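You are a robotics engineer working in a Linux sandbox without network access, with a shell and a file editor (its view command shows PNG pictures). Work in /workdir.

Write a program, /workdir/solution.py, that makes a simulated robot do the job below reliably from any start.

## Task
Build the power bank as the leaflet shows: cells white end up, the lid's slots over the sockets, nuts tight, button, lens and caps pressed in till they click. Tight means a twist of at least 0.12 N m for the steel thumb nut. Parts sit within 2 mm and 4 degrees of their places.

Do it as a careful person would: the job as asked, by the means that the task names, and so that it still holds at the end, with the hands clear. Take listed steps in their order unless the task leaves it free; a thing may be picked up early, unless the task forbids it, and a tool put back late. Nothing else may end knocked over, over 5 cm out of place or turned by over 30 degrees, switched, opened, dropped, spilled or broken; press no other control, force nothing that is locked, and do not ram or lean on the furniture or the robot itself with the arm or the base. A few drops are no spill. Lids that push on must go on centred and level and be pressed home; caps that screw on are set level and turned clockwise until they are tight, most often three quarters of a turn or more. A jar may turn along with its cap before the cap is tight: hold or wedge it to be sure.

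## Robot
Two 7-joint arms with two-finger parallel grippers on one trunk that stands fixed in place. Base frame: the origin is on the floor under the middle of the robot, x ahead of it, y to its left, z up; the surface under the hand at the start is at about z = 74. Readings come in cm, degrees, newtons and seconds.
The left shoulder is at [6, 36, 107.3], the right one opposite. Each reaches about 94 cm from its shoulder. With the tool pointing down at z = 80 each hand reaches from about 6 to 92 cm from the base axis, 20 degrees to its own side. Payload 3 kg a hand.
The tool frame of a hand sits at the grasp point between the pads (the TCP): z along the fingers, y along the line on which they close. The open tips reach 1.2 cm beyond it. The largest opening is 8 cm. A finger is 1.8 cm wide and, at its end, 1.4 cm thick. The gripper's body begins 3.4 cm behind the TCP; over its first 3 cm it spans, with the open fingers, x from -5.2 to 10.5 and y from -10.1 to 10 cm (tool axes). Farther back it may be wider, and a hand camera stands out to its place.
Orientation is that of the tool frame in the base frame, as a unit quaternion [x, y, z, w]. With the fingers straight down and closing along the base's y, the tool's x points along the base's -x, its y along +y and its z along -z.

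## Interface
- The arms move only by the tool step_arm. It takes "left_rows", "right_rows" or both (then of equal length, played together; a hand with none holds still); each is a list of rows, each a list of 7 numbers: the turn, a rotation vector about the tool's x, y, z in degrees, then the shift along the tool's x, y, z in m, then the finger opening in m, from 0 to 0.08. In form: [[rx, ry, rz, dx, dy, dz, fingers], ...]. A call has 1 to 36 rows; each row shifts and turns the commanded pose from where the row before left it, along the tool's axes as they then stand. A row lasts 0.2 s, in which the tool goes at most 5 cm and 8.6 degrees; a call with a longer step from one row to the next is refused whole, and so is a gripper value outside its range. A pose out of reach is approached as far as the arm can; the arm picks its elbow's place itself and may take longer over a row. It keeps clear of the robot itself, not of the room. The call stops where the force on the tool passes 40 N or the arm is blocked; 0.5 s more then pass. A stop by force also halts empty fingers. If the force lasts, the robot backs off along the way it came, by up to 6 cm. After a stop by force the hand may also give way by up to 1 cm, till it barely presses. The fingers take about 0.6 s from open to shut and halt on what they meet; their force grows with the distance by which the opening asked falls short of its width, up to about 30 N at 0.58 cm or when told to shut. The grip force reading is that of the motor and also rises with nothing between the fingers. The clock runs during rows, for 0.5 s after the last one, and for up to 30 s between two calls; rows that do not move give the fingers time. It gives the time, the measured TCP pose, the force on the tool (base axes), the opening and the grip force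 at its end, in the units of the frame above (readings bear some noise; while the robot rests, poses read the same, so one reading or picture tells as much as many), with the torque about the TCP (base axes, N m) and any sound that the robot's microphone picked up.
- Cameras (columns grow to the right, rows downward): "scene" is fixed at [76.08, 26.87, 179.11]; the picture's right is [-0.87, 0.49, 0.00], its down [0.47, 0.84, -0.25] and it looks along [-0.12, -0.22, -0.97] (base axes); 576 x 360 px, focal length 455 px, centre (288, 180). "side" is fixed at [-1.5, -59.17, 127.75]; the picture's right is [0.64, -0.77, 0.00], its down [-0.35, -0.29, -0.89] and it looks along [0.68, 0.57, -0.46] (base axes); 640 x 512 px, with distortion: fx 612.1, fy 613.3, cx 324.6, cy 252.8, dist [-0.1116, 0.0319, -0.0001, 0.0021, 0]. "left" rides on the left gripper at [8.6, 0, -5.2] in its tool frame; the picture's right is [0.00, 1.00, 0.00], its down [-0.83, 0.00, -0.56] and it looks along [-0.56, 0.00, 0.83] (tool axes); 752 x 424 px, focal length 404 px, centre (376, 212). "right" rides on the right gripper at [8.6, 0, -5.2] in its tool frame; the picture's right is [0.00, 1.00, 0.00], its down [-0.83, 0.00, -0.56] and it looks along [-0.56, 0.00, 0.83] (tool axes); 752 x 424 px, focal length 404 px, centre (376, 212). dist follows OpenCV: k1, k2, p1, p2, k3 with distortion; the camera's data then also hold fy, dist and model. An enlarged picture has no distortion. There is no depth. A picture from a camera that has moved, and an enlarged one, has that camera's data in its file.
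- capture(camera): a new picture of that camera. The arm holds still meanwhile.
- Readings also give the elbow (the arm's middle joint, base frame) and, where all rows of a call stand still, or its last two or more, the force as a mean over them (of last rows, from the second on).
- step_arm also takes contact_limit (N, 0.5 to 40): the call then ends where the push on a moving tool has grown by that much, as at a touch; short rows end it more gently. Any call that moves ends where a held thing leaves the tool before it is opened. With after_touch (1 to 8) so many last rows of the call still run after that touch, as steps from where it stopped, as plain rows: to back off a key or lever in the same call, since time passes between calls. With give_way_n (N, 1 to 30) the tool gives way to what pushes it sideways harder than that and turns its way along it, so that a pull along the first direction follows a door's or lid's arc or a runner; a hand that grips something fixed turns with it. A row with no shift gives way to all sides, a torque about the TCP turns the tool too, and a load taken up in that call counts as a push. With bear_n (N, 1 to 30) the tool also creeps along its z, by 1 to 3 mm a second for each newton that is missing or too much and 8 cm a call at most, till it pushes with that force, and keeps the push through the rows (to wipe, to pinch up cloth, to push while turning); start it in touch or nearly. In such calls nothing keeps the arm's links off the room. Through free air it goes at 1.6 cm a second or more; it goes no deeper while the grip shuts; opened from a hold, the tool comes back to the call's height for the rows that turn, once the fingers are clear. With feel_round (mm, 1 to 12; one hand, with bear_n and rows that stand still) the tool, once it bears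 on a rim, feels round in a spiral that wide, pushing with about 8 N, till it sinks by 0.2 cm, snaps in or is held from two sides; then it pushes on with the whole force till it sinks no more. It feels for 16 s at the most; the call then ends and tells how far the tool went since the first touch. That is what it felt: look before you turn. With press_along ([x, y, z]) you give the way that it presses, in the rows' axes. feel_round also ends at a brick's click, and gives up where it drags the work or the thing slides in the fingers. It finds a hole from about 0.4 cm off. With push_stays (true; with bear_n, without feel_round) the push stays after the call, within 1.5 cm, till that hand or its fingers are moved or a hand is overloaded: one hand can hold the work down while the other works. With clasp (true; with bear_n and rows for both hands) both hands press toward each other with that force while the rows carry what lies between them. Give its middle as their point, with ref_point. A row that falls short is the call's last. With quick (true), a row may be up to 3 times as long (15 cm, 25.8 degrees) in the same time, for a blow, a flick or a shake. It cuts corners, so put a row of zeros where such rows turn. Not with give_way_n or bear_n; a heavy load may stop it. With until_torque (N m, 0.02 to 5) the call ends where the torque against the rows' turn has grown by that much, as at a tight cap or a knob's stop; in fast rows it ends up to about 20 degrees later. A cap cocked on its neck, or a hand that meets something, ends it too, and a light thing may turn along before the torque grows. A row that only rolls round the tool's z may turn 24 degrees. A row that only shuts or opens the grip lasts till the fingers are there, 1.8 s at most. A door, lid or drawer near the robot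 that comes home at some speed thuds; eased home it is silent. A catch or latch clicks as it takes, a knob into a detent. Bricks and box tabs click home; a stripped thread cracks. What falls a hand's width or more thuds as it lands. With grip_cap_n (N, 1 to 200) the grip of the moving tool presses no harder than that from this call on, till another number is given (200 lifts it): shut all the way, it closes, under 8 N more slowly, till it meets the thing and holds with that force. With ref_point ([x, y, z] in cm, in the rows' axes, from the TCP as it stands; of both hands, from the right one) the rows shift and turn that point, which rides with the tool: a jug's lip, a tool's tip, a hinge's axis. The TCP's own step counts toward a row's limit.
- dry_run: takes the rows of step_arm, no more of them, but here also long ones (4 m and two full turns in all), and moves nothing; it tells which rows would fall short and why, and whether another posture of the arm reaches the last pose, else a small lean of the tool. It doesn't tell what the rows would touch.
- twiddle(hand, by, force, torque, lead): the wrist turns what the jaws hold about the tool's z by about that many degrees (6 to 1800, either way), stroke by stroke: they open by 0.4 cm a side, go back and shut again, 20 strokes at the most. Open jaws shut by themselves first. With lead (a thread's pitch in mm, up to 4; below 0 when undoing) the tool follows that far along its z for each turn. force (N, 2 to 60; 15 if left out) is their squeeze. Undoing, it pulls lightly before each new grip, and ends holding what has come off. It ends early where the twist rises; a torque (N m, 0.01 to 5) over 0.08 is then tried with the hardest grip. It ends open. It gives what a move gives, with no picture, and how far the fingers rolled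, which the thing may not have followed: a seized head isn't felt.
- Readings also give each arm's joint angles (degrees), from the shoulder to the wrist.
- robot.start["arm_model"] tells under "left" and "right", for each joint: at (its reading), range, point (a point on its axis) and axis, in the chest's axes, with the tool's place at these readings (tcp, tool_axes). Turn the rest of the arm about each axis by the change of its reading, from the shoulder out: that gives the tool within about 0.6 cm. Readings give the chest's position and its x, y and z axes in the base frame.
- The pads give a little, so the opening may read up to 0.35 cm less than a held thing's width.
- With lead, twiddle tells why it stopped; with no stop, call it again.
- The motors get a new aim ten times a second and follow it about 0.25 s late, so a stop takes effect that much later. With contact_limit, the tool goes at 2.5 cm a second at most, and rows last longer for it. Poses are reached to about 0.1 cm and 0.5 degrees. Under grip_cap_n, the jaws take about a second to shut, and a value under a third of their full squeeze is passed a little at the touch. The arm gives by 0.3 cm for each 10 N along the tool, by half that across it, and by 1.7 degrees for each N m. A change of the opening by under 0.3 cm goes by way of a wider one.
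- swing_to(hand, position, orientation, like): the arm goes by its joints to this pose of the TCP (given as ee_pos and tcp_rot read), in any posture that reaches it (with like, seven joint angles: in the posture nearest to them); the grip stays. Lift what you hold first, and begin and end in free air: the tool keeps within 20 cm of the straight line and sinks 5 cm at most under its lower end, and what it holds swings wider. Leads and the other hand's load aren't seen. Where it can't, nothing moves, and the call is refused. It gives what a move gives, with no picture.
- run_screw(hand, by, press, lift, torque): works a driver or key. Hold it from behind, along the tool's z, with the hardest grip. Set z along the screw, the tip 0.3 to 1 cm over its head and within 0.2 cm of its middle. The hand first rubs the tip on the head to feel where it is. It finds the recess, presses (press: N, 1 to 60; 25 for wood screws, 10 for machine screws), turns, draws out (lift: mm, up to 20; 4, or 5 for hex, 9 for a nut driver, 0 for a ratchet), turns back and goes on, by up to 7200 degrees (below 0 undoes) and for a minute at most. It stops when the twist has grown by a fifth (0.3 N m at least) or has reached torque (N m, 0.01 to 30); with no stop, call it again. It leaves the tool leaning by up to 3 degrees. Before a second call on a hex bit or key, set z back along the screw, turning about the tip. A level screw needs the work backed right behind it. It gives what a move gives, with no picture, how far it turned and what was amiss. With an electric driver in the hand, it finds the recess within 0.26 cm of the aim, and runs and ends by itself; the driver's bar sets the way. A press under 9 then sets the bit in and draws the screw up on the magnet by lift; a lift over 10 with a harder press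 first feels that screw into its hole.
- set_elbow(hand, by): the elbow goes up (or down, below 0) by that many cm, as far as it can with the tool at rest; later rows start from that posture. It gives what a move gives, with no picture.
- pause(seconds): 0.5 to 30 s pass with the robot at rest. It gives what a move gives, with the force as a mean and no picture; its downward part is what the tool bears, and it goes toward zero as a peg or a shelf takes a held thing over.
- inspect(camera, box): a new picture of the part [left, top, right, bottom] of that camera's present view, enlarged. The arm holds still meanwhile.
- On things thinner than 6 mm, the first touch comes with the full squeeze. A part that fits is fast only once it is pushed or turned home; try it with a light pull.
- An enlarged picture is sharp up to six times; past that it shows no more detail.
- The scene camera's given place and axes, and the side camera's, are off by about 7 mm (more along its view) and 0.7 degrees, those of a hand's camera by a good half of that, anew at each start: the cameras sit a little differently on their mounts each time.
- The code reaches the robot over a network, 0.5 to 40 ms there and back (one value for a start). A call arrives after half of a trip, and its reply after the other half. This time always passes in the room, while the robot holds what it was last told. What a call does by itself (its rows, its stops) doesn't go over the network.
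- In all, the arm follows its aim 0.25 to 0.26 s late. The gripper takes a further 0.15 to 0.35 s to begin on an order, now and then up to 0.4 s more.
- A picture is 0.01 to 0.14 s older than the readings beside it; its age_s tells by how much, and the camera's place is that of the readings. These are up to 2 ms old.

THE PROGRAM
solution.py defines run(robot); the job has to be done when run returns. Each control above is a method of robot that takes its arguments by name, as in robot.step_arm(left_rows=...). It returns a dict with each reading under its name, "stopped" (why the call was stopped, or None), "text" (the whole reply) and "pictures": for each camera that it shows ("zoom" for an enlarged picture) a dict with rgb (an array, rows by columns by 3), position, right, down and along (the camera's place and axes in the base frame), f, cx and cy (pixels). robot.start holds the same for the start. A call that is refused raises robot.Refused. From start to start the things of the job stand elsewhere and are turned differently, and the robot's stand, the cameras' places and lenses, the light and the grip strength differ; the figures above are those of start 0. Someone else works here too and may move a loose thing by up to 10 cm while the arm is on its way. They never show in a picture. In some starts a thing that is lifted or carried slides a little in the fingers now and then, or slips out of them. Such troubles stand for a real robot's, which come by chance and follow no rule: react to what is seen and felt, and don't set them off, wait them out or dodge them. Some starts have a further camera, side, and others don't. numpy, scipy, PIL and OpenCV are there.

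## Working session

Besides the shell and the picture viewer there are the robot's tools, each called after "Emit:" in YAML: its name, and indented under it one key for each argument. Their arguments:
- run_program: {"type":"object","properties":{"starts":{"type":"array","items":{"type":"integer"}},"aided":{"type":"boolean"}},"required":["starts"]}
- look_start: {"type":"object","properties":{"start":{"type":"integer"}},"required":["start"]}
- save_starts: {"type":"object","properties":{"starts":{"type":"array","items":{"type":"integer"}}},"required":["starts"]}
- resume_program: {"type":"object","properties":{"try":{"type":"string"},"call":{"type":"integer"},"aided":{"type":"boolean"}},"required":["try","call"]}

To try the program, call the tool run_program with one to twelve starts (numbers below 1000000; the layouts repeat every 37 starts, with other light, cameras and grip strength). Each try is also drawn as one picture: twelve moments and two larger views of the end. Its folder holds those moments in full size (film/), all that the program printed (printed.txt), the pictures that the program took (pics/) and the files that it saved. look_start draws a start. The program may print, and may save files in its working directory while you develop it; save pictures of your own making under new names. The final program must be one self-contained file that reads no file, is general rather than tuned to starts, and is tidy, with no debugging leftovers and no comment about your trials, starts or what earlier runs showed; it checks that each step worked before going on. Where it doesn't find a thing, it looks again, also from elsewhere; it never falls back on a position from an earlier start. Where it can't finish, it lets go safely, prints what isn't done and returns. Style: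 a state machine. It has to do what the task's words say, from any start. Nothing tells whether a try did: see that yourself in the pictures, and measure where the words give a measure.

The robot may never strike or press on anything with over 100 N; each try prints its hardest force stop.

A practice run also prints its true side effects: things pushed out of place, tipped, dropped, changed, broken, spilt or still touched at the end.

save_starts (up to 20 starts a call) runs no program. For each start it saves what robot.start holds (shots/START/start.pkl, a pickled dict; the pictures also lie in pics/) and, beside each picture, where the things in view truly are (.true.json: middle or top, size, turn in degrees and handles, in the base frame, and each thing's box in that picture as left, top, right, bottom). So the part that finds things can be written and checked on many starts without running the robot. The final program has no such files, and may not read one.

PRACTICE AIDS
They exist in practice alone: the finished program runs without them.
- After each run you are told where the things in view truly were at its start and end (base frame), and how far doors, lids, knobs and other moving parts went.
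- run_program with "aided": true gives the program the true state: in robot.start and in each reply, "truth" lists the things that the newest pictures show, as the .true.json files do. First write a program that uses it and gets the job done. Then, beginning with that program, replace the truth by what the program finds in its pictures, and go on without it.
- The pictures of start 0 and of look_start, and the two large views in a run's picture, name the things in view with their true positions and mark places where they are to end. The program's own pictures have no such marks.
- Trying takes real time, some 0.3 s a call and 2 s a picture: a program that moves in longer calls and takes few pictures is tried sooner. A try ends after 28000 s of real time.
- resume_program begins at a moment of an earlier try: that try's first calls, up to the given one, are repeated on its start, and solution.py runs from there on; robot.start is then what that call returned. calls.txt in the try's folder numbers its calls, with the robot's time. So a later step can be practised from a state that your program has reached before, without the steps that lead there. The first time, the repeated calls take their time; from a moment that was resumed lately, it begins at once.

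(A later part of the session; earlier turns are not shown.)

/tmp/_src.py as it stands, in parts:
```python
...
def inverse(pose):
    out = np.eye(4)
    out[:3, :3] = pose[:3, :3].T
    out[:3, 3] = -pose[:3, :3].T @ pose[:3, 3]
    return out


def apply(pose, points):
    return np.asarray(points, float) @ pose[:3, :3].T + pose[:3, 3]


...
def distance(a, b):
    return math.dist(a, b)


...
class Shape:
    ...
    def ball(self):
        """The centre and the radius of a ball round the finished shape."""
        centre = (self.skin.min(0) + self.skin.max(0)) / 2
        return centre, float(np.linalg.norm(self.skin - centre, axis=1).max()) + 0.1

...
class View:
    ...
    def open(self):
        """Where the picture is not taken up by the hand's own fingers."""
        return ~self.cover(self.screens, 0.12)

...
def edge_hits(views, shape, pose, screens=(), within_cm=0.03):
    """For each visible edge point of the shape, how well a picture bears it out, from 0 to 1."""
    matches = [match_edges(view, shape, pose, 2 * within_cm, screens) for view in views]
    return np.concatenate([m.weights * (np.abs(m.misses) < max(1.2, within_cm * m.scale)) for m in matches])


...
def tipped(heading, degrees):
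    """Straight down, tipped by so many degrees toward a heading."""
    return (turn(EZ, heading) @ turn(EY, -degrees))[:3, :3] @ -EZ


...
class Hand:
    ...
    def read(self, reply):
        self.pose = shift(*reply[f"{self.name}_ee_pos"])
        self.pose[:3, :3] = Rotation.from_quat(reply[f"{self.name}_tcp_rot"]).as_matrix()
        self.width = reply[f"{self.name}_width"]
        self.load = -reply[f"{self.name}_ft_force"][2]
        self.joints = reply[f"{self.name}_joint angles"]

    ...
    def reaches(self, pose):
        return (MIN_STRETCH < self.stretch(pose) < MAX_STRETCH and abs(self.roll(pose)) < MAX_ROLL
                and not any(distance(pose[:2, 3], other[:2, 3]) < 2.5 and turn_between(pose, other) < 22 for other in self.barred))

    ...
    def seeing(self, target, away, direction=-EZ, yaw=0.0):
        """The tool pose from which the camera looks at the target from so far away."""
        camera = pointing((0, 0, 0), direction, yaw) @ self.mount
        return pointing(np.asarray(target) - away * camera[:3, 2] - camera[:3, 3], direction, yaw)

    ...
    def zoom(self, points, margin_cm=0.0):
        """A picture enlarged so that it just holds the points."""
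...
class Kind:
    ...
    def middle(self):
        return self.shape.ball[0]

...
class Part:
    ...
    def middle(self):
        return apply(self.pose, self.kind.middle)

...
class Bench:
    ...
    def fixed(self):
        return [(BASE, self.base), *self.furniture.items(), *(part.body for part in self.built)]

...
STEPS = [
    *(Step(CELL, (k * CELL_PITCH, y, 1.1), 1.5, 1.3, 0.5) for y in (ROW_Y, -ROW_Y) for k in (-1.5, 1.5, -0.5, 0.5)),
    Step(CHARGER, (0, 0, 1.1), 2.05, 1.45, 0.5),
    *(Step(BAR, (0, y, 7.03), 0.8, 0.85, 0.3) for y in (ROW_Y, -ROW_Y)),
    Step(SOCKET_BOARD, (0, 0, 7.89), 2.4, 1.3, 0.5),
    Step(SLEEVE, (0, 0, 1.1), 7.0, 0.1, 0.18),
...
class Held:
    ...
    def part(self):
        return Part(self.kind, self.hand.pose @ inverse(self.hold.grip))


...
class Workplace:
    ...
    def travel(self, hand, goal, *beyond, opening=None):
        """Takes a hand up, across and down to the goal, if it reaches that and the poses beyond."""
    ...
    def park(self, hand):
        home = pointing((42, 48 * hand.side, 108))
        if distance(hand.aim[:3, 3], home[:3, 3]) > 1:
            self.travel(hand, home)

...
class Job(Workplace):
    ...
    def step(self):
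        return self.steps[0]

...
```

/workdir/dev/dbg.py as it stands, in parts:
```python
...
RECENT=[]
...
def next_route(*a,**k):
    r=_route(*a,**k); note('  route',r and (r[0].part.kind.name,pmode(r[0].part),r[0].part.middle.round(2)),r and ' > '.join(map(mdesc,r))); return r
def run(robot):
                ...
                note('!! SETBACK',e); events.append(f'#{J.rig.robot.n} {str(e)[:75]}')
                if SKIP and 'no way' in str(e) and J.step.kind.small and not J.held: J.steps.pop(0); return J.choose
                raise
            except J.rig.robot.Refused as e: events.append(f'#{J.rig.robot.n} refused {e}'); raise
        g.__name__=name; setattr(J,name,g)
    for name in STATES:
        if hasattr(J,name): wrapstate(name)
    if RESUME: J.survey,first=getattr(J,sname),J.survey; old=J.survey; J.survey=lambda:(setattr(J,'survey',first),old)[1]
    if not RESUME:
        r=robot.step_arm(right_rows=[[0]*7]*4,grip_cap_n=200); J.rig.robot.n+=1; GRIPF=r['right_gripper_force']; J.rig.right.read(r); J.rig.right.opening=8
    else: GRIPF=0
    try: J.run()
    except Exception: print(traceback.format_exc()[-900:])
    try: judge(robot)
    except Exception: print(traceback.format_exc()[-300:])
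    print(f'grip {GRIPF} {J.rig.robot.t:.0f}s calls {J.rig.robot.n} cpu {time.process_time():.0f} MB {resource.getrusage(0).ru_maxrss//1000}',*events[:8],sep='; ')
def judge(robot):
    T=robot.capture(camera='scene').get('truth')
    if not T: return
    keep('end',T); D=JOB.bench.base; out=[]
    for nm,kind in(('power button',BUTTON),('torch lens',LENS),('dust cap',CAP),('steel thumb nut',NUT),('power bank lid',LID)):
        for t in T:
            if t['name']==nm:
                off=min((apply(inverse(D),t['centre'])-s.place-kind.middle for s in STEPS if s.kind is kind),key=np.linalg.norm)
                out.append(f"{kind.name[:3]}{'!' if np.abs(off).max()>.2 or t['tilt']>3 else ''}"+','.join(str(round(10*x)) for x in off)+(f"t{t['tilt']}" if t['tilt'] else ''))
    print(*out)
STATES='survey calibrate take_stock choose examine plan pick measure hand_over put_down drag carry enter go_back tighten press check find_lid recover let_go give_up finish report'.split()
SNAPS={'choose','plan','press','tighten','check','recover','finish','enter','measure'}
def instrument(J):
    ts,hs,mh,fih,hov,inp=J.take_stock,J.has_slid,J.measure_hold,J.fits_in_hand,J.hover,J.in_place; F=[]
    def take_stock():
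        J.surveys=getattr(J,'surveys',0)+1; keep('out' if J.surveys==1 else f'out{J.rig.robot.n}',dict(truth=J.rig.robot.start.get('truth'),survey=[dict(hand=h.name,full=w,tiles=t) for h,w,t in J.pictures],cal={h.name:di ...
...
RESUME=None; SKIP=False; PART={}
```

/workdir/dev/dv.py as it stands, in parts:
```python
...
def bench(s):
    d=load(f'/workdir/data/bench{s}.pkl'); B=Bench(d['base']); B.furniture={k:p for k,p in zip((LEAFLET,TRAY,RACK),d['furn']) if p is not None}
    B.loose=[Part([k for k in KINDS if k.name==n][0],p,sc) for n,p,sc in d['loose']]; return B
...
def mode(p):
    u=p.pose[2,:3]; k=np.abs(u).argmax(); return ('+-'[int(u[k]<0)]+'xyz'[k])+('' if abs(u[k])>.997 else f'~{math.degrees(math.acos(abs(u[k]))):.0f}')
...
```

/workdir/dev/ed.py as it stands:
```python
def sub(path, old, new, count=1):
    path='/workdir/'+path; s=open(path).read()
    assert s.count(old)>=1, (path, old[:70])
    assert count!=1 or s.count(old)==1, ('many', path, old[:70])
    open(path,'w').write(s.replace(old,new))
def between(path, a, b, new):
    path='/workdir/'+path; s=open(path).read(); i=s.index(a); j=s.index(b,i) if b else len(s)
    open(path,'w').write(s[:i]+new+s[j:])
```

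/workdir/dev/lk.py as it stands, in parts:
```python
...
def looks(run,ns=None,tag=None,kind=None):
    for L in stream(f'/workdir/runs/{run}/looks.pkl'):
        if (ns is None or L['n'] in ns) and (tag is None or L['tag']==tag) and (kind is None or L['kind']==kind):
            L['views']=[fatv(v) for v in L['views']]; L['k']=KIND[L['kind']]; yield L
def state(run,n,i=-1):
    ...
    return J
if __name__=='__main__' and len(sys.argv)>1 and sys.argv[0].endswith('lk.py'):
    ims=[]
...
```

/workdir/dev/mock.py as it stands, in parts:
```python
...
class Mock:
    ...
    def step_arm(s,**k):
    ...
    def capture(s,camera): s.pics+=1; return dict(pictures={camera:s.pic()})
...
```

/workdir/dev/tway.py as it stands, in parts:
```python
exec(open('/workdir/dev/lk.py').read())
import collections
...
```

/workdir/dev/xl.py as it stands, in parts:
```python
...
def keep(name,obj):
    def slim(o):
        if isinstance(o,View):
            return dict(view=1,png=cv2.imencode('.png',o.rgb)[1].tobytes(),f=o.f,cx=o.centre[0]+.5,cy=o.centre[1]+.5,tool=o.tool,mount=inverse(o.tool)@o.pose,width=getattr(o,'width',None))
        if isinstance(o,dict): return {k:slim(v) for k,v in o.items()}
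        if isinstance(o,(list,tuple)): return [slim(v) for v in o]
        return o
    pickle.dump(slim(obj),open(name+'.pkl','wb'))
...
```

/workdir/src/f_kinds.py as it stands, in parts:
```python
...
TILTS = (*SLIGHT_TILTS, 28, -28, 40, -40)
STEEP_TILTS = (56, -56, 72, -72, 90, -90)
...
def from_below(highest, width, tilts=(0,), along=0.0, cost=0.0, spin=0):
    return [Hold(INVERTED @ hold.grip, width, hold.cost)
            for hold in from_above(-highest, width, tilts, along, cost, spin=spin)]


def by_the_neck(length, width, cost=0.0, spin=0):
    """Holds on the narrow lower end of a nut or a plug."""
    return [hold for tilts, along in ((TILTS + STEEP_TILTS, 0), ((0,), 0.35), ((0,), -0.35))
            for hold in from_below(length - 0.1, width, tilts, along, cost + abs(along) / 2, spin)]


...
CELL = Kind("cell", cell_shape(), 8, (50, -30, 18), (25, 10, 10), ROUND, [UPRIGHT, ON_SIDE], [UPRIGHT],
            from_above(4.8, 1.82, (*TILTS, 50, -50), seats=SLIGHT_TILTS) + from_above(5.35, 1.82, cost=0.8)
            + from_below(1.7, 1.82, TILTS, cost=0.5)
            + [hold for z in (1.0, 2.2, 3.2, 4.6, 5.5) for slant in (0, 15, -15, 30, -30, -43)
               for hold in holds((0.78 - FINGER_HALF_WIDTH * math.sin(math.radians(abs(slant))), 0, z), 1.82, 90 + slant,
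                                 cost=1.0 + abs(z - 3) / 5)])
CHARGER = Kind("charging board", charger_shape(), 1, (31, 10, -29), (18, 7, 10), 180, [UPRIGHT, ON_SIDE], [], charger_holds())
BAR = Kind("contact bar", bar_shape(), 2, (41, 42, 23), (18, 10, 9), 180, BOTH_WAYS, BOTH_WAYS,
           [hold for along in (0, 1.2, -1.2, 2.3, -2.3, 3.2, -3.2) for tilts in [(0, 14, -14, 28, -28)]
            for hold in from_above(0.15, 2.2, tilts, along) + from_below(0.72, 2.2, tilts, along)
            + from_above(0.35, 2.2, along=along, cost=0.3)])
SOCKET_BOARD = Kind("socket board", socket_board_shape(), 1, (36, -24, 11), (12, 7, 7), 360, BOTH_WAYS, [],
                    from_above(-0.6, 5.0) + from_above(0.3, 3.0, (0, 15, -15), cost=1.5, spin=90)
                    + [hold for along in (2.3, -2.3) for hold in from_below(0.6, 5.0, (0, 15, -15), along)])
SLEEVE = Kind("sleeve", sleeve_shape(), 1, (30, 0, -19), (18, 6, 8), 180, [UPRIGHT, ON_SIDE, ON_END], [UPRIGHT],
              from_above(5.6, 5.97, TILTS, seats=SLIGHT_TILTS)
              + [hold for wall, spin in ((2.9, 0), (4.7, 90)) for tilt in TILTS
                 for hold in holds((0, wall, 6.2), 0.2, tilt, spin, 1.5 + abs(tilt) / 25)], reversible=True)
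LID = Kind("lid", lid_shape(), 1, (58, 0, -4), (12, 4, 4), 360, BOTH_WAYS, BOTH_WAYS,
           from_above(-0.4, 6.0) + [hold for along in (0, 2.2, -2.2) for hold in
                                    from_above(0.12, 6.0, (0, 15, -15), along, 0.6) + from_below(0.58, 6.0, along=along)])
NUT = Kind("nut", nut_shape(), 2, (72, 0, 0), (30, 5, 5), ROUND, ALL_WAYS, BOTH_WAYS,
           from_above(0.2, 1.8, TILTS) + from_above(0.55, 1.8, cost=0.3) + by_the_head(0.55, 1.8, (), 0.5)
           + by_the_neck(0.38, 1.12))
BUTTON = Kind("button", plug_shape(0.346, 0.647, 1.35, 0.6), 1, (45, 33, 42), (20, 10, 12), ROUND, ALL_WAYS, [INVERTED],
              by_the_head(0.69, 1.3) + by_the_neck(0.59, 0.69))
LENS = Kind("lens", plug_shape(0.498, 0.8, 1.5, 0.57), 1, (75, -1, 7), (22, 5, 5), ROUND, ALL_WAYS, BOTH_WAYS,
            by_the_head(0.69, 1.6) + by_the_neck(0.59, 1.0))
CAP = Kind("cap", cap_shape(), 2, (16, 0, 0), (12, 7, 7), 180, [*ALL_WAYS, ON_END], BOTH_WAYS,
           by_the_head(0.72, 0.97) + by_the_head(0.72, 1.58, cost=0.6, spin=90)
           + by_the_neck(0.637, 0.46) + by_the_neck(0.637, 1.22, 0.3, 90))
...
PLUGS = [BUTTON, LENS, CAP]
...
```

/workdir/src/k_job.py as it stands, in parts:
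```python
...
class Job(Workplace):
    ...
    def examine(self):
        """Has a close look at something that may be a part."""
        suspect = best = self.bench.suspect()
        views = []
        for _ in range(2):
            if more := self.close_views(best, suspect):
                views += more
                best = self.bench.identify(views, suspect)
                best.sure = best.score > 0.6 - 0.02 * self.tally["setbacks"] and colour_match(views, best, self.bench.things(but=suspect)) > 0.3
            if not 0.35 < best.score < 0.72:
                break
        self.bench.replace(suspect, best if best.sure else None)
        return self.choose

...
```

```bash
cd /workdir && export OMP_NUM_THREADS=1; cat > /tmp/t3.py <<'E'
exec(open('/workdir/dev/lk.py').read().split("if __name__")[0])
d=lambda p:f'{p.kind.name[:4]}{mode(p)}@{p.middle[0]:.1f},{p.middle[1]:.1f},{p.middle[2]-74:.2f}:{p.score:.2f}'
def thr(views,part,things):
    s=n=0
    for shape,pose in things:
        if distance(apply(pose,shape.ball[0]),part.middle)<shape.ball[1]+part.kind.size+3:
            rest=[t for t in things if t[1] is not pose]
            a,b=(edge_hits(views,shape,pose,rest+more,.04) for more in([],[part.body]))
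            s+=a.sum()-b.sum(); n+=len(a)-len(b)
    return s,n
for run in sorted(os.listdir('runs')):
    if run<'040' or not os.path.exists(f'runs/{run}/looks.pkl'): continue
    for L in looks(run,tag='examine'):
        if L['after'] is None: continue
        try: J=state(run,L['n']-1)
        except Exception as e: continue
        p=Part(L['k'],L['after'],L['score']); s,n=thr(L['views'],p,J.bench.fixed())
        if n: print(run,L['n'],len(L['views']),d(p),n,round(s/n,2))
E
timeout 500 python3 /tmp/t3.py
```

```text
040_start250 485 2 char+y~14@83.2,-15.0,0.92:0.78 26 0.27
040_start250 531 2 char+y~19@83.2,-14.8,1.03:0.64 27 0.31
040_start253 102 2 cont+z~24@59.4,-48.5,1.64:0.97 18 0.23
040_start255 78 2 cont+z~10@71.3,-50.4,1.20:0.98 9 0.21
040_start256 542 2 lid+z~15@73.6,-21.8,1.50:0.82 22 0.17
040_start257 95 2 cont+z~11@57.3,-14.3,1.28:1.00 9 0.0
040_start257 368 2 cell+y@70.8,9.5,0.90:0.99 20 0.41
043_start260 96 2 char+z@75.1,-23.6,3.30:0.81 13 0.52
043_start260 196 2 cell-z@70.7,-1.8,4.35:0.97 114 0.19
043_start261 107 2 char+z@76.1,-27.0,3.40:0.90 28 0.11
043_start261 213 2 cell-z@70.6,-6.8,4.35:0.94 92 0.16
043_start265 90 2 cont+z~7@71.4,-4.0,0.62:0.98 29 0.15
043_start265 118 2 char+z@76.2,-12.0,3.36:0.84 14 0.1
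043_start265 157 2 cont+z~8@74.1,-3.8,0.58:0.94 11 0.23
043_start265 209 2 cell-z@70.7,8.0,4.33:0.97 100 0.24
043_start266 102 2 char+z@76.2,-12.0,3.32:0.73 28 0.35
043_start266 125 2 nut+z@78.5,-4.6,0.59:0.87 1 0.0
043_start266 147 2 slee+z@76.0,20.5,3.85:0.87 55 0.12
043_start266 203 2 cell-z@70.6,8.1,4.30:0.98 104 0.25
043_start276 90 2 char+z@81.2,-27.0,3.35:0.92 13 0.3
043_start276 146 2 cont+z~40@58.2,-44.5,1.04:0.97 2 0.0
043_start276 219 2 cell-z@75.7,-13.1,4.38:0.92 88 0.17
043_start293 142 4 char+z@81.0,-28.9,3.32:0.70 93 0.28
043_start293 269 2 cell-z@70.7,-13.2,4.38:0.93 123 0.23
044_start297 102 2 char+z@75.1,-23.6,3.35:0.85 33 0.21
044_start297 610 2 nut+z@69.0,-1.2,10.19:0.98 73 0.23
044_start298 80 2 char+z@76.2,-27.0,3.43:0.86 27 0.23
044_start299 112 2 char+z@76.2,-22.0,3.31:0.88 13 0.28
044_start301 91 2 char+z@86.1,-27.0,3.39:0.91 19 0.06
044_start301 607 2 lid+z@84.9,-41.0,2.56:1.00 18 0.06
044_start302 95 2 cont+z~8@71.4,-4.0,0.63:0.98 20 0.19
044_start302 112 2 char+z@76.2,-12.0,3.36:0.82 23 0.41
044_start302 167 2 cont+z@74.3,-3.7,0.60:0.99 9 0.34
044_start303 114 2 char+z@76.1,-12.0,3.44:0.81 24 0.22
044_start303 137 2 nut+z@78.5,-4.6,0.65:0.91 1 0.0
044_start303 143 2 slee+z@76.0,20.5,3.89:0.95 30 0.34
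044_start304 118 2 char+z@76.2,-22.0,3.38:0.93 13 0.17
049_start296 117 2 char+z@76.2,-12.0,3.38:0.85 23 0.48
049_start296 232 2 cell+y@57.6,4.5,0.88:0.94 2 0.07
049_start300 108 2 cont+z@63.4,-24.7,1.79:0.98 5 0.4
049_start300 114 2 char+z@76.2,-12.0,3.33:0.80 23 0.21
049_start305 100 2 cont+z@63.6,-35.6,1.79:0.97 10 0.03
049_start305 112 2 char+z@76.2,-17.0,3.32:0.89 17 0.3
049_start306 122 2 char+z@76.2,-12.0,3.40:0.86 29 0.46
049_start307 115 2 char+z@76.2,-17.0,3.41:0.83 14 0.21
049_start307 125 2 nut+z@58.6,-27.9,2.04:0.85 23 0.2
049_start307 688 2 nut-x~23@68.1,-5.7,1.09:0.75 38 0.61
049_start308 90 2 char+z@76.2,-27.0,3.40:0.87 12 0.19
049_start309 114 2 char+z@76.2,-22.0,3.38:0.80 23 0.15
049_start310 82 2 cont+z~11@58.4,-26.7,1.31:0.86 9 0.18
049_start310 112 2 char+z@81.2,-27.0,3.31:0.74 24 0.54
```

```bash
cd /workdir && export OMP_NUM_THREADS=1; sed -i 's/if not 0.35 < best.score < 0.72:/if not 0.35 < best.score < 0.8:/' src/k_job.py; for a in "049_start296 535 600" "049_start308 555 700" "049_start308 855 1000" "049_start309 685 750"; do echo "--- $a"; W=150 dev/ev $a | grep -v "hand \|place " | cut -c1-170| head -24; done
```

```text
--- 049_start296 535 600
 route ('contact bar', '+z', ([81.68, -18.23, 74.44])) pickRt7y-17o6.80^0.00c18.2 > put_downRt7y88o6.80^0.00c5.2
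 look#541 hover contact bar score 1.00 moved [-0. -0.01 0. 0.02 0.05 -0.01]
== #549 716s recover contact bar(10)
== #587 734s take_stock contact bar(10)
 stock cap+z@45.3,-18.8:0.97 lid+z@74.5,-26.0:0.87 cap+z@56.0,-2.1:0.85 slee+z@77.5,24.5:0.81 sock+z@67.4,-12.0:0.69 butt-z@54.2,-14.0:0.67 lens-z@50.
 look#596 examine contact bar score 1.00 moved [0.04 0.01 0.02 0.3 -2.62 0.16]
 route ('contact bar', '+z', ([80.47, -15.74, 74.44])) dragRt12y15o0.00^0.00c32.6
== #596 749s drag contact bar(10)
 look#599 hover contact bar score 1.00 moved [0.01 0.01 -0.01 -0.02 0.04 0.03]
--- 049_start308 555 700
 route ('socket board', '+z', ([67.51, -27.01, 76.63])) pickRt0y90o6.40^0.00c0.2 > carryRt0y90o6.40^0.70c1.9
 look#567 hover socket board score 0.08 moved [0. -0.01 -0. 0. -0. -2.27]
 look#567 hover socket board score 0.13 moved [0.03 0.08 -0. -0. 0. -0.59]
 look#567 hover socket board score 0.12 moved [-0. 0.03 0. -0. 0. 0.33]
!! SETBACK the socket board is not where it was seen
== #567 706s recover socket board(11)
== #605 723s take_stock socket board(11)
 stock cap+z@51.5,-19.8:0.85 slee+z@77.8,-0.3:0.74 nut+z@60.0,-4.8:0.70 lens-z@51.3,-52.0:0.69 butt-z@63.0,-57.8:0.61 nut+z@58.5,-15.3:0.56 lid+z@70.4
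 look#615 examine cap score 0.86 moved [0.04 0.01 -0.02 0.02 0.03 -0.2 ]
 look#623 examine socket board score 0.82 moved [0.06 0.03 0.03 0.05 -0.02 0.07]
 route ('socket board', '-z', ([62.42, -28. , 75.84])) pickRt0y97o6.40^0.00c0.8 > hand_overLt90y0o6.20^0.00c4.3 > carryLt0y-90o6.40^0.70c2.6
 look#626 hover socket board score 0.99 moved [0.02 0. 0. 0. -0. -0. ]
!! SETBACK the socket board lies otherwise than it was thought to
 route ('socket board', '+z', ([62.43, -27.98, 76.58])) pickRt0y97o6.40^0.00c0.2 > carryRt0y90o6.40^0.70c1.9
 look#629 hover socket board score 0.92 moved [-0.01 -0.04 0.01 -0.08 -0.01 -0.04]
 route ('socket board', '+z', ([69. , -9.99, 82.36])) carryRt0y90o6.40^0.74c2.0
 route ('sleeve', '+z', ([77.8 , -0.35, 77.88])) pickLt8y-74o7.37^0.00c1.6 > carryLt7y-90o6.87^0.00c1.5
 look#653 hover sleeve score 0.81 moved [0.1 0.03 -0. 0.01 -0.03 -0.12]
 route ('sleeve', '+z', ([69. , -9.99, 78.98])) carryLt8y-90o6.87^0.00c1.5
 route ('lid', '+z', ([70.41, -41.16, 76.51])) pickRt0y97o7.40^0.00c0.9 > carryRt0y90o7.40^0.00c0.1
 look#681 hover lid score 1.00 moved [0.09 0.04 0.02 -0.01 -0.04 0.03]
 route ('lid', '+z', ([69. , -9.99, 83.23])) carryRt0y90o7.40^0.00c0.1
 route ('nut', '+z', ([58.55, -15.34, 74.67])) pickRt0y60o3.20^0.00c0.0 > carryRt0y75o3.20^0.00c0.0
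--- 049_start308 855 1000
 route ('cap', '+z', ([51.51, -19.78, 74.68])) pickRt0y126o2.37^0.00c0.3 > carryRt0y89o1.87^0.00c0.8
 look#866 hover cap score 0.98 moved [-0.03 -0.03 0. 0.01 -0.02 1.46]
== #871 1432s recover cap(18)
== #909 1450s take_stock cap(18)
 stock cap+y@50.6,-43.4:0.91 cap+y@57.0,-16.1:0.80 missing []
 look#918 examine cap score 0.93 moved [0.03 0.02 0.02 0.01 0.02 -1.1 ]
 route ('cap', '+y', ([57. , -16.07, 74.49])) pickRt0y51o2.62^0.00c2.3 > hand_overLt45y-90o2.78^0.00c7.7 > carryLt0y-1o2.02^0.00c2.6
 look#926 hover cap score 0.97 moved [0. -0.02 -0. -0.01 0. 2.17]
== #932 1490s recover cap(18)
== #970 1507s take_stock cap(18)
 stock cap+y@50.6,-43.4:0.96 cap+y@58.4,-15.4:0.93 missing []
 look#980 examine cap score 0.88 moved [0.02 -0.01 -0. -0.01 -0.02 -0.66]
 route ('cap', '+y', ([58.39, -15.42, 74.47])) pickLt0y-31o2.62^0.00c4.1 > hand_overRt45y90o2.78^0.00c7.7 > carryRt0y-1o2.02^0.00c2.4
 look#988 hover cap score 0.98 moved [0. 0.03 -0.01 0.01 0.01 -1.15]
 route ('cap', '+z~45', ([52., -2., 88.])) hand_overRt45y90o2.78^0.00c7.7 > carryRt0y-1o2.02^0.00c2.4
--- 049_start309 685 750
 route ('button', '-z', ([88.48, -42.55, 74.66])) pickRt10y-0o2.09^0.00c2.1 > hand_overLt90y0o2.50^0.00c4.3 > carryLt0y-75o2.70^0.00c0.3
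 look#688 hover button score 1.00 moved [-0.07 -0.02 0.01 -0. -0. -0. ]
== #694 1231s recover button(16)
== #732 1250s take_stock button(16)
 stock cap+z@58.8,-52.6:0.97 cap+y@48.1,15.1:0.89 lens+y~34@55.0,-30.2:0.75 butt-z@84.0,-37.4:0.74 missing []
 look#741 examine button score 0.94 moved [0.01 -0.04 -0.02 -0.01 -0.01 -0. ]
 route ('button', '-z', ([84.04, -37.47, 74.65])) pickRt0y45o2.09^0.00c1.0 > hand_overLt90y0o2.50^0.00c4.3 > carryLt0y-75o2.70^0.00c0.3
 look#744 hover button score 0.98 moved [-0.03 0.02 0.01 -0.01 -0. -0.02]
```

```bash
cd /workdir && export OMP_NUM_THREADS=1; W=170 dev/lg 049_start296 541 549 | cut -c1-150; W=170 dev/lg 049_start308 866 871| cut -c1-150;  W=170 dev/lg 049_start308 926 932| cut -c1-150; W=170 dev/lg 049_start308 988 1030| cut -c1-170 | grep -v "^==" ; python3 dev/lk.py 049_start296:541 049_start308:866,926,988
```

```text
 look#541 hover contact bar score 1.00 moved [-0. -0.01 0. 0.02 0.05 -0.01]
 #542 703s step R3 82.70,-20.11,10.14 err[0.04 0.01 -0.06] F[0.2 0. 0.2] w6.81 q20,56,-12,68,8,50,26 
 #543 707s step R17 82.66,-20.06,2.05 err[-0. 0.06 0.1 ] F[-1.1 0.3 0. ] w6.81 q19,66,-10,63,8,45,26 cl4.0 
 #544 708s step R5 82.66,-20.09,1.53 err[-0. 0.03 0.08] F[-0. -0.1 -0. ] w6.81 q19,66,-10,63,8,45,26 cl4.0 
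 #545 709s step R2 82.66,-20.09,1.53 err[-0. 0.03 0.08] F[-0.4 -0.2 0.1] w6.81 q19,66,-10,63,8,45,26 cl4.0 
 #546 710s step R2 82.59,-20.16,1.43 err[-0.07 -0.04 -0.02] F[-0.2 -0.1 -0.7] w6.81 q19,66,-10,63,8,45,26 cl4.0 
 #547 711s step R2 82.72,-20.15,1.39 err[0.06 -0.03 -0.06] F[-0.1 -0.6 0.3] w6.81 q19,67,-10,62,8,45,26 cl4.0 
 #548 714s step R1 82.72,-20.16,1.39 err[0.06 -0.04 -0.06] F[0.2 -0.1 0. ] w0.0 q19,67,-10,62,8,45,26 {'grip_cap_n': 25.0} 
 #549 716s step R3 82.72,-20.16,1.39 err[0.06 -0.04 -0.06] F[-0. 0. 0.1] w6.76 q19,67,-10,62,8,45,26 
!! SETBACK the right hand didn't get hold of the contact bar
== #549 716s cpu61 recover contact bar(10)
 look#866 hover cap score 0.98 moved [-0.03 -0.03 0. 0.01 -0.02 1.46]
 #867 1425s step R3 51.48,-19.79,10.22 err[-0. 0.02 0.02] F[0.1 0.2 -0.5] w2.34 q12,14,7,141,-4,26,-105 
 #868 1428s step R16 51.47,-19.92,2.45 err[-0.01 -0.11 0.03] F[0.5 0.5 -0.6] w2.34 q14,26,4,138,-8,16,-102 cl4.0 
 #869 1430s step R5 51.51,-19.82,1.88 err[0.03 -0.01 -0.04] F[0.2 -0. -0.3] w2.34 q14,27,4,138,-8,15,-102 cl4.0 
 #870 1431s step R1 51.51,-19.82,1.88 err[0.03 -0.01 -0.04] F[-0.1 -0.3 -0.1] w0.0 q14,27,4,138,-8,15,-102 {'grip_cap_n': 25.0} 
 #871 1432s step R3 51.51,-19.82,1.88 err[0.03 -0.01 -0.04] F[0. 0.2 0.1] w2.4 q14,27,4,138,-8,15,-102 
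!! SETBACK the right hand didn't get hold of the cap
== #871 1432s cpu82 recover cap(18)
 look#926 hover cap score 0.97 moved [0. -0.02 -0. -0.01 0. 2.17]
 #927 1481s step R3 56.36,-16.85,10.22 err[-0.01 0.04 0.02] F[0.3 -0. -0.2] w2.57 q20,20,1,130,0,30,-32 
 #928 1485s step R17 56.29,-16.84,1.85 err[-0.08 0.05 0.05] F[0.1 -0.8 0. ] w2.57 q20,32,1,127,-1,20,-31 cl4.0 
 #929 1487s step R5 56.33,-16.96,1.33 err[-0.04 -0.07 0.03] F[0.5 -0.4 -0.1] w2.57 q20,33,1,127,-1,20,-32 cl4.0 
 #930 1488s step R2 56.41,-16.84,1.32 err[0.04 0.05 0.02] F[-1.2 -1.1 -0.1] w2.57 q20,33,1,127,-1,20,-31 cl4.0 
 #931 1489s step R1 56.41,-16.84,1.32 err[0.04 0.05 0.02] F[0.1 -0. 0.2] w0.01 q20,33,1,127,-1,20,-31 {'grip_cap_n': 25.0} 
 #932 1490s step R3 56.41,-16.84,1.32 err[0.04 0.05 0.02] F[-0. -0.1 -0.1] w2.59 q20,33,1,127,-1,20,-31 
!! SETBACK the right hand didn't get hold of the cap
== #932 1490s cpu88 recover cap(18)
 look#988 hover cap score 0.98 moved [0. 0.03 -0.01 0.01 0.01 -1.15]
 #989 1541s step L3 57.57,-14.85,10.25 err[0.04 0. 0.05] F[0. 0.1 0.1] w2.62 q41,47,5,82,-4,51,14 
 #990 1545s step L17 57.56,-14.87,1.87 err[0.03 -0.02 0.07] F[0.2 0.4 -0.5] w2.62 q41,56,5,79,-5,45,14 cl4.0 
 #991 1547s step L5 57.58,-14.87,1.42 err[0.05 -0.02 0.12] F[-0.1 -0. -0.2] w2.62 q41,57,5,79,-5,44,14 cl4.0 
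 #992 1548s step L2 57.54,-14.84,1.27 err[0.01 0.01 -0.03] F[0.5 0.3 -0.3] w2.62 q41,57,5,79,-5,44,15 cl4.0 
 #993 1549s step L1 57.55,-14.83,1.27 err[0.02 0.02 -0.03] F[0. 0.1 -0. ] w1.11 q41,57,5,79,-5,44,15 {'grip_cap_n': 25.0} 
 #994 1550s step L3 57.54,-14.84,2.46 err[0.01 0.01 -0.04] F[-0.2 -0.3 -0.3] w1.11 q41,55,5,80,-5,45,14 
 #995 1551s step L4 57.56,-14.91,10.13 err[0.03 -0.06 -0.07] F[-1.2 -1.3 -0.2] w1.11 q40,47,5,82,-5,51,14 
 route ('cap', '+z~45', ([52., -2., 88.])) hand_overRt45y90o2.78^0.00c7.7 > carryRt0y-1o2.02^0.00c2.4
 #997 1556s step L17 51.95,-0.72,13.84 err[-0.05 -0. -0.01] F[-0.1 0.1 0.2] w1.11 q-31,46,65,133,15,6,-87 
 #998 1559s swin R0 52.01,-10.82,22.36 err[10.01 37.18 -11.64] F[0.3 0.1 0.3] w7.92 q-16,4,36,137,66,44,-122 
 #1000 1561s step R5 52.02,-10.87,22.43 err[0.02 0.02 0.02] F[-0.2 -0. 0. ] w3.02 q-16,4,36,137,66,44,-122 
 #1001 1563s step R6 52.00,-5.95,17.45 err[0. -0. -0.01] F[0.2 0.4 -0. ] w3.02 q-11,15,38,134,69,33,-125 
 look#1003 two cap score 0.85 moved [0.01 0.01 0.04 -0.57 0.58 0.26]
 as thought 0.85 True in tool [-0.01 0.02 -0.03 0.31 -0.89 -0.95]
 #1004 1565s step R4 51.99,-4.74,16.44 err[-0.08 0.06 -0.02] F[0.2 0.1 -0.3] w2.81 q-9,18,38,132,67,31,-122 
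 #1005 1568s step R12 52.03,-2.98,14.70 err[0.01 0.09 0.03] F[-0. 0.1 0.1] w2.81 q-7,22,38,130,68,28,-123 cl3.0 
 #1006 1569s step R2 52.03,-3.09,14.70 err[0.01 -0.02 0.03] F[-0.5 -0.1 0.8] w2.81 q-7,22,38,130,68,28,-124 cl3.0 
 #1007 1570s step R1 52.02,-3.08,14.70 err[0. -0.01 0.03] F[-0.4 0.1 0.2] w1.54 q-7,22,38,130,68,28,-124 {'grip_cap_n': 25.0} 
 #1008 1572s step L3 51.98,-0.71,13.84 err[-0.02 0.01 -0.01] F[0.1 0.2 0. ] w2.4 q-31,46,65,133,15,6,-87 
 #1009 1573s step L3 51.96,0.40,14.90 err[-0.04 0.06 -0.01] F[0.4 0. 0.1] w2.4 q-34,45,67,135,15,7,-87 
 #1010 1574s step L2 51.99,6.56,21.27 err[-0.01 -0.14 -0.01] F[0.2 0.3 0. ] w2.4 q-55,38,81,140,16,17,-86 
 #1011 1574s step L1 52.03,6.65,21.81 err[0.03 -0.05 0.01] F[-0.7 -0.4 -0.4] w2.4 q-56,38,82,140,16,18,-86 
 #1012 1578s swin L0 41.98,48.02,34.01 err[-10.02 41.32 12.21] F[-1.2 -0.2 0.3] w2.4 q-18,-30,-1,147,0,63,-18 
 #1014 1579s step L5 42.00,48.00,34.02 err[0. 0. 0.02] F[-0. 0.1 -0.3] w2.4 q-18,-30,-1,147,0,63,-18 
 route ('cap', '+z', ([67.33, -8.66, 83.75])) carryRt0y-1o2.02^0.00c2.4
 #1016 1584s step R21 66.99,-8.70,12.76 err[-0.01 -0.05 0.02] F[0.5 0.3 -0.4] w1.54 q32,35,-9,100,7,46,20 
 look#1017 hand cap score 0.94 moved [0.66 -0.01 0.14 -0.23 -36.92 -0.25]
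 as thought 0.77 
 #1018 1586s step R5 67.01,-8.73,11.71 err[0.01 -0.08 0.02] F[-0.1 0. 0.1] w1.54 q32,36,-9,100,8,45,20 cl4.0 
 #1019 1586s step R2 66.98,-8.59,11.72 err[-0.02 0.06 0.03] F[-0.1 -0.4 0.2] w1.54 q32,36,-9,100,8,45,20 cl4.0 
 #1020 1587s step R2 67.01,-8.73,11.72 err[0.01 -0.08 0.03] F[-0.5 -0.5 0.3] w1.54 q32,36,-9,100,8,45,20 cl4.0 
 #1021 1588s step R2 67.00,-8.59,11.61 err[0. 0.06 -0.08] F[-0.2 1.1 0.4] w1.54 q32,36,-9,99,8,45,20 cl4.0 
 #1022 1589s step R2 67.02,-8.71,11.72 err[0.02 -0.06 0.03] F[0. -0.5 0.2] w1.54 q32,36,-9,100,8,45,20 cl4.0 
 #1023 1591s step R8 67.00,-8.69,11.41 err[0. -0.04 0.64] F[0. -0.3 0.5] w1.54 q32,37,-9,100,8,44,20 cl4.0 @row 5: TOUCH
 #1024 1593s step R3 66.93,-8.64,10.93 err[-0.07 0.05 -0.48] F[-2.5 -0.7 5.7] w1.54 q32,37,-9,100,8,43,20 {'bear_n': 9, 'press_along': [0.00010116002565989114, 0.00027669
 #1025 1594s step R3 66.93,-8.64,10.93 err[0. 0. 0.] F[0.2 0. 0.2] w2.04 q32,37,-9,100,8,43,20 
 #1026 1595s step R2 66.89,-8.67,11.86 err[-0.04 -0.03 -0.07] F[-1. -0.1 0.3] w2.04 q32,36,-9,100,7,44,20 
 #1027 1597s step R4 66.98,-8.65,14.95 err[0.05 -0.01 0.02] F[-0.2 -0.1 0.3] w2.04 q32,33,-9,100,7,47,20 
 look#1028 place cap score 0.92 moved [-0.07 -0.03 -0.05 -0.27 -0.61 0.33]
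 route ('cap', '+y', ([50.58, -43.42, 74.46])) pickRt0y-0o2.70^0.00c16.8 > put_downRt0y75o3.20^0.00c5.0
 #1029 1598s step R1 67.05,-8.71,19.20 err[0.12 -0.07 0.1 ] F[0.8 -0.4 -0.6] w2.04 q33,29,-10,99,6,52,21 
 #1030 1600s swin R0 50.30,-43.34,19.16 err[-16.63 -34.7 0.06] F[-0.5 -0.3 -0.1] w2.04 q-4,-4,-5,146,0,38,-9 
```

View /workdir/v/a.png

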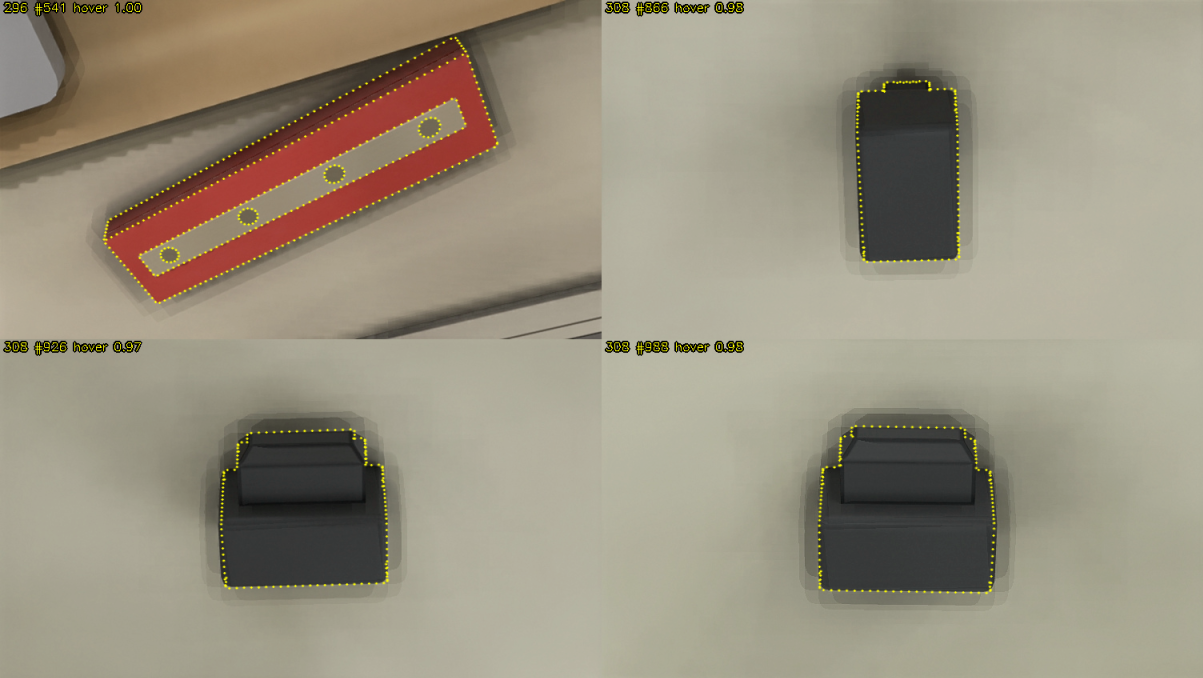

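```bash
cd /workdir && export OMP_NUM_THREADS=1; python3 - <<'E'
exec(open('dev/ed.py').read())
sub('src/f_kinds.py','''    return [hold for tilts, along in ((TILTS + STEEP_TILTS, 0), ((0,), 0.35), ((0,), -0.35))
            for hold in from_below(length - 0.1, width, tilts, along, cost + abs(along) / 2, spin)]
''','''    return [hold for tilts, along, gap in ((TILTS, 0, 0.1), (STEEP_TILTS, 0, 0.01), ((0,), 0.35, 0.1), ((0,), -0.35, 0.1))
            for hold in from_below(length - gap, width, tilts, along, cost + abs(along) / 2, spin)]
''')
between('dev/dbg.py','def judge(robot):','STATES=','''def judge(robot):
    T=robot.capture(camera='scene').get('truth')
    if not T or JOB.steps: return
    keep('end',T); D=JOB.bench.base; out=[]; h=JOB.rig.right; top=apply(JOB.datum,(0,0,10.1))
    JOB.travel(h,h.seeing(top,24,tipped(0,0),180) if h.reaches(h.seeing(top,24,tipped(0,0),180)) else h.seeing(top,24,tipped(30,15),30))
    h.zoom(apply(JOB.datum,[(x,y,10.1) for x in(-2,2) for y in(-2,2)]),1.); keep('endview',RECENT[-1]); T2=getattr(JOB.rig.robot,'truth',[]); JOB.park(h)
    T=T+[t for t in T2 if t['name'] not in [u['name'] for u in T]]
    for nm,kind in(('power button',BUTTON),('torch lens',LENS),('dust cap',CAP),('steel thumb nut',NUT),('power bank lid',LID),('lithium cell',CELL),('upright charging board',CHARGER),('contact bar',BAR),('socket board',SOCKET_BOARD),('aluminium sleeve',SLEEVE)):
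        for t in T:
            if t['name']==nm:
                off=min((apply(inverse(D),t['centre'])-s.place-kind.middle for s in STEPS if s.kind is kind),key=np.linalg.norm)
                bad=np.linalg.norm(off)>.19 or t['tilt']>3
                if bad or kind in PLUGS: out.append(f"{kind.name[:3]}{'!' if bad else ''}"+','.join(str(round(10*x)) for x in off)+(f"t{t['tilt']}" if t['tilt'] else ''))
    print('judge',*out)
''')
sub('dev/dbg.py',"""    if not RESUME:
        r=robot.step_arm(right_rows=[[0]*7]*4,grip_cap_n=200); J.rig.robot.n+=1; GRIPF=r['right_gripper_force']; J.rig.right.read(r); J.rig.right.opening=8
    else: GRIPF=0
""","")
sub('dev/dbg.py',"print(f'grip {GRIPF} {J","print(f'{J")
E
cat > dev/o.py <<'E'
C=('carry',)
DROPS={}
E
cat > /tmp/t2.py <<'E'
exec(open('/workdir/dev/lk.py').read().split("if __name__")[0])
exec(open('/workdir/dev/dbg.py').read().split("def pmode")[1].join(["def pmode",""]).split("_route=")[0])
def show(r): print(r and ' > '.join(map(mdesc,r)), r and [(m.hold.width if m.hold else None) for m in r])
for run,n in (('049_start305',786),('049_start308',919),('049_start308',981),('049_start309',742),('049_start309',800)):
    J=state(run,n); t=time.time(); show(next_route(J.rig,J.bench,J.steps,J.datum,J.held)); print(J.step.kind.name,round(time.time()-t,1))
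E
python3 /tmp/t2.py; dev/mk dev/dbg.py dev/o.py; timeout 200 python3 dev/mock.py 2>&1 | tail -5
```

```text
pickLt0y-9o2.62^0.00c2.7 > hand_overRt49y90o2.78^0.00c7.5 > put_downRt7y90o2.98^0.00c3.3 > pickRt0y0o2.37^0.00c0.4 > carryRt0y90o1.41^0.00c2.1 [1.22, 1.58, 1.58, 0.97, 0.97]
cap 3.9
pickRt0y51o2.62^0.00c2.3 > hand_overLt45y-90o2.78^0.00c7.7 > carryLt0y-1o2.02^0.00c2.6 [1.22, 1.58, 1.58]
cap 1.4
pickLt0y-31o2.62^0.00c4.1 > hand_overRt45y90o2.78^0.00c7.7 > carryRt0y-1o2.02^0.00c2.4 [1.22, 1.58, 1.58]
cap 0.9
pickRt0y45o2.09^0.00c1.0 > hand_overLt90y0o2.50^0.00c4.3 > carryLt0y-75o2.70^0.00c0.3 [0.69, 1.3, 1.3]
button 0.8
pickRt16y-163o2.50^0.00c4.1 > carryRt40y75o3.00^0.00c1.4 [1.6, 1.6]
lens 0.4
2802 solution.py
```

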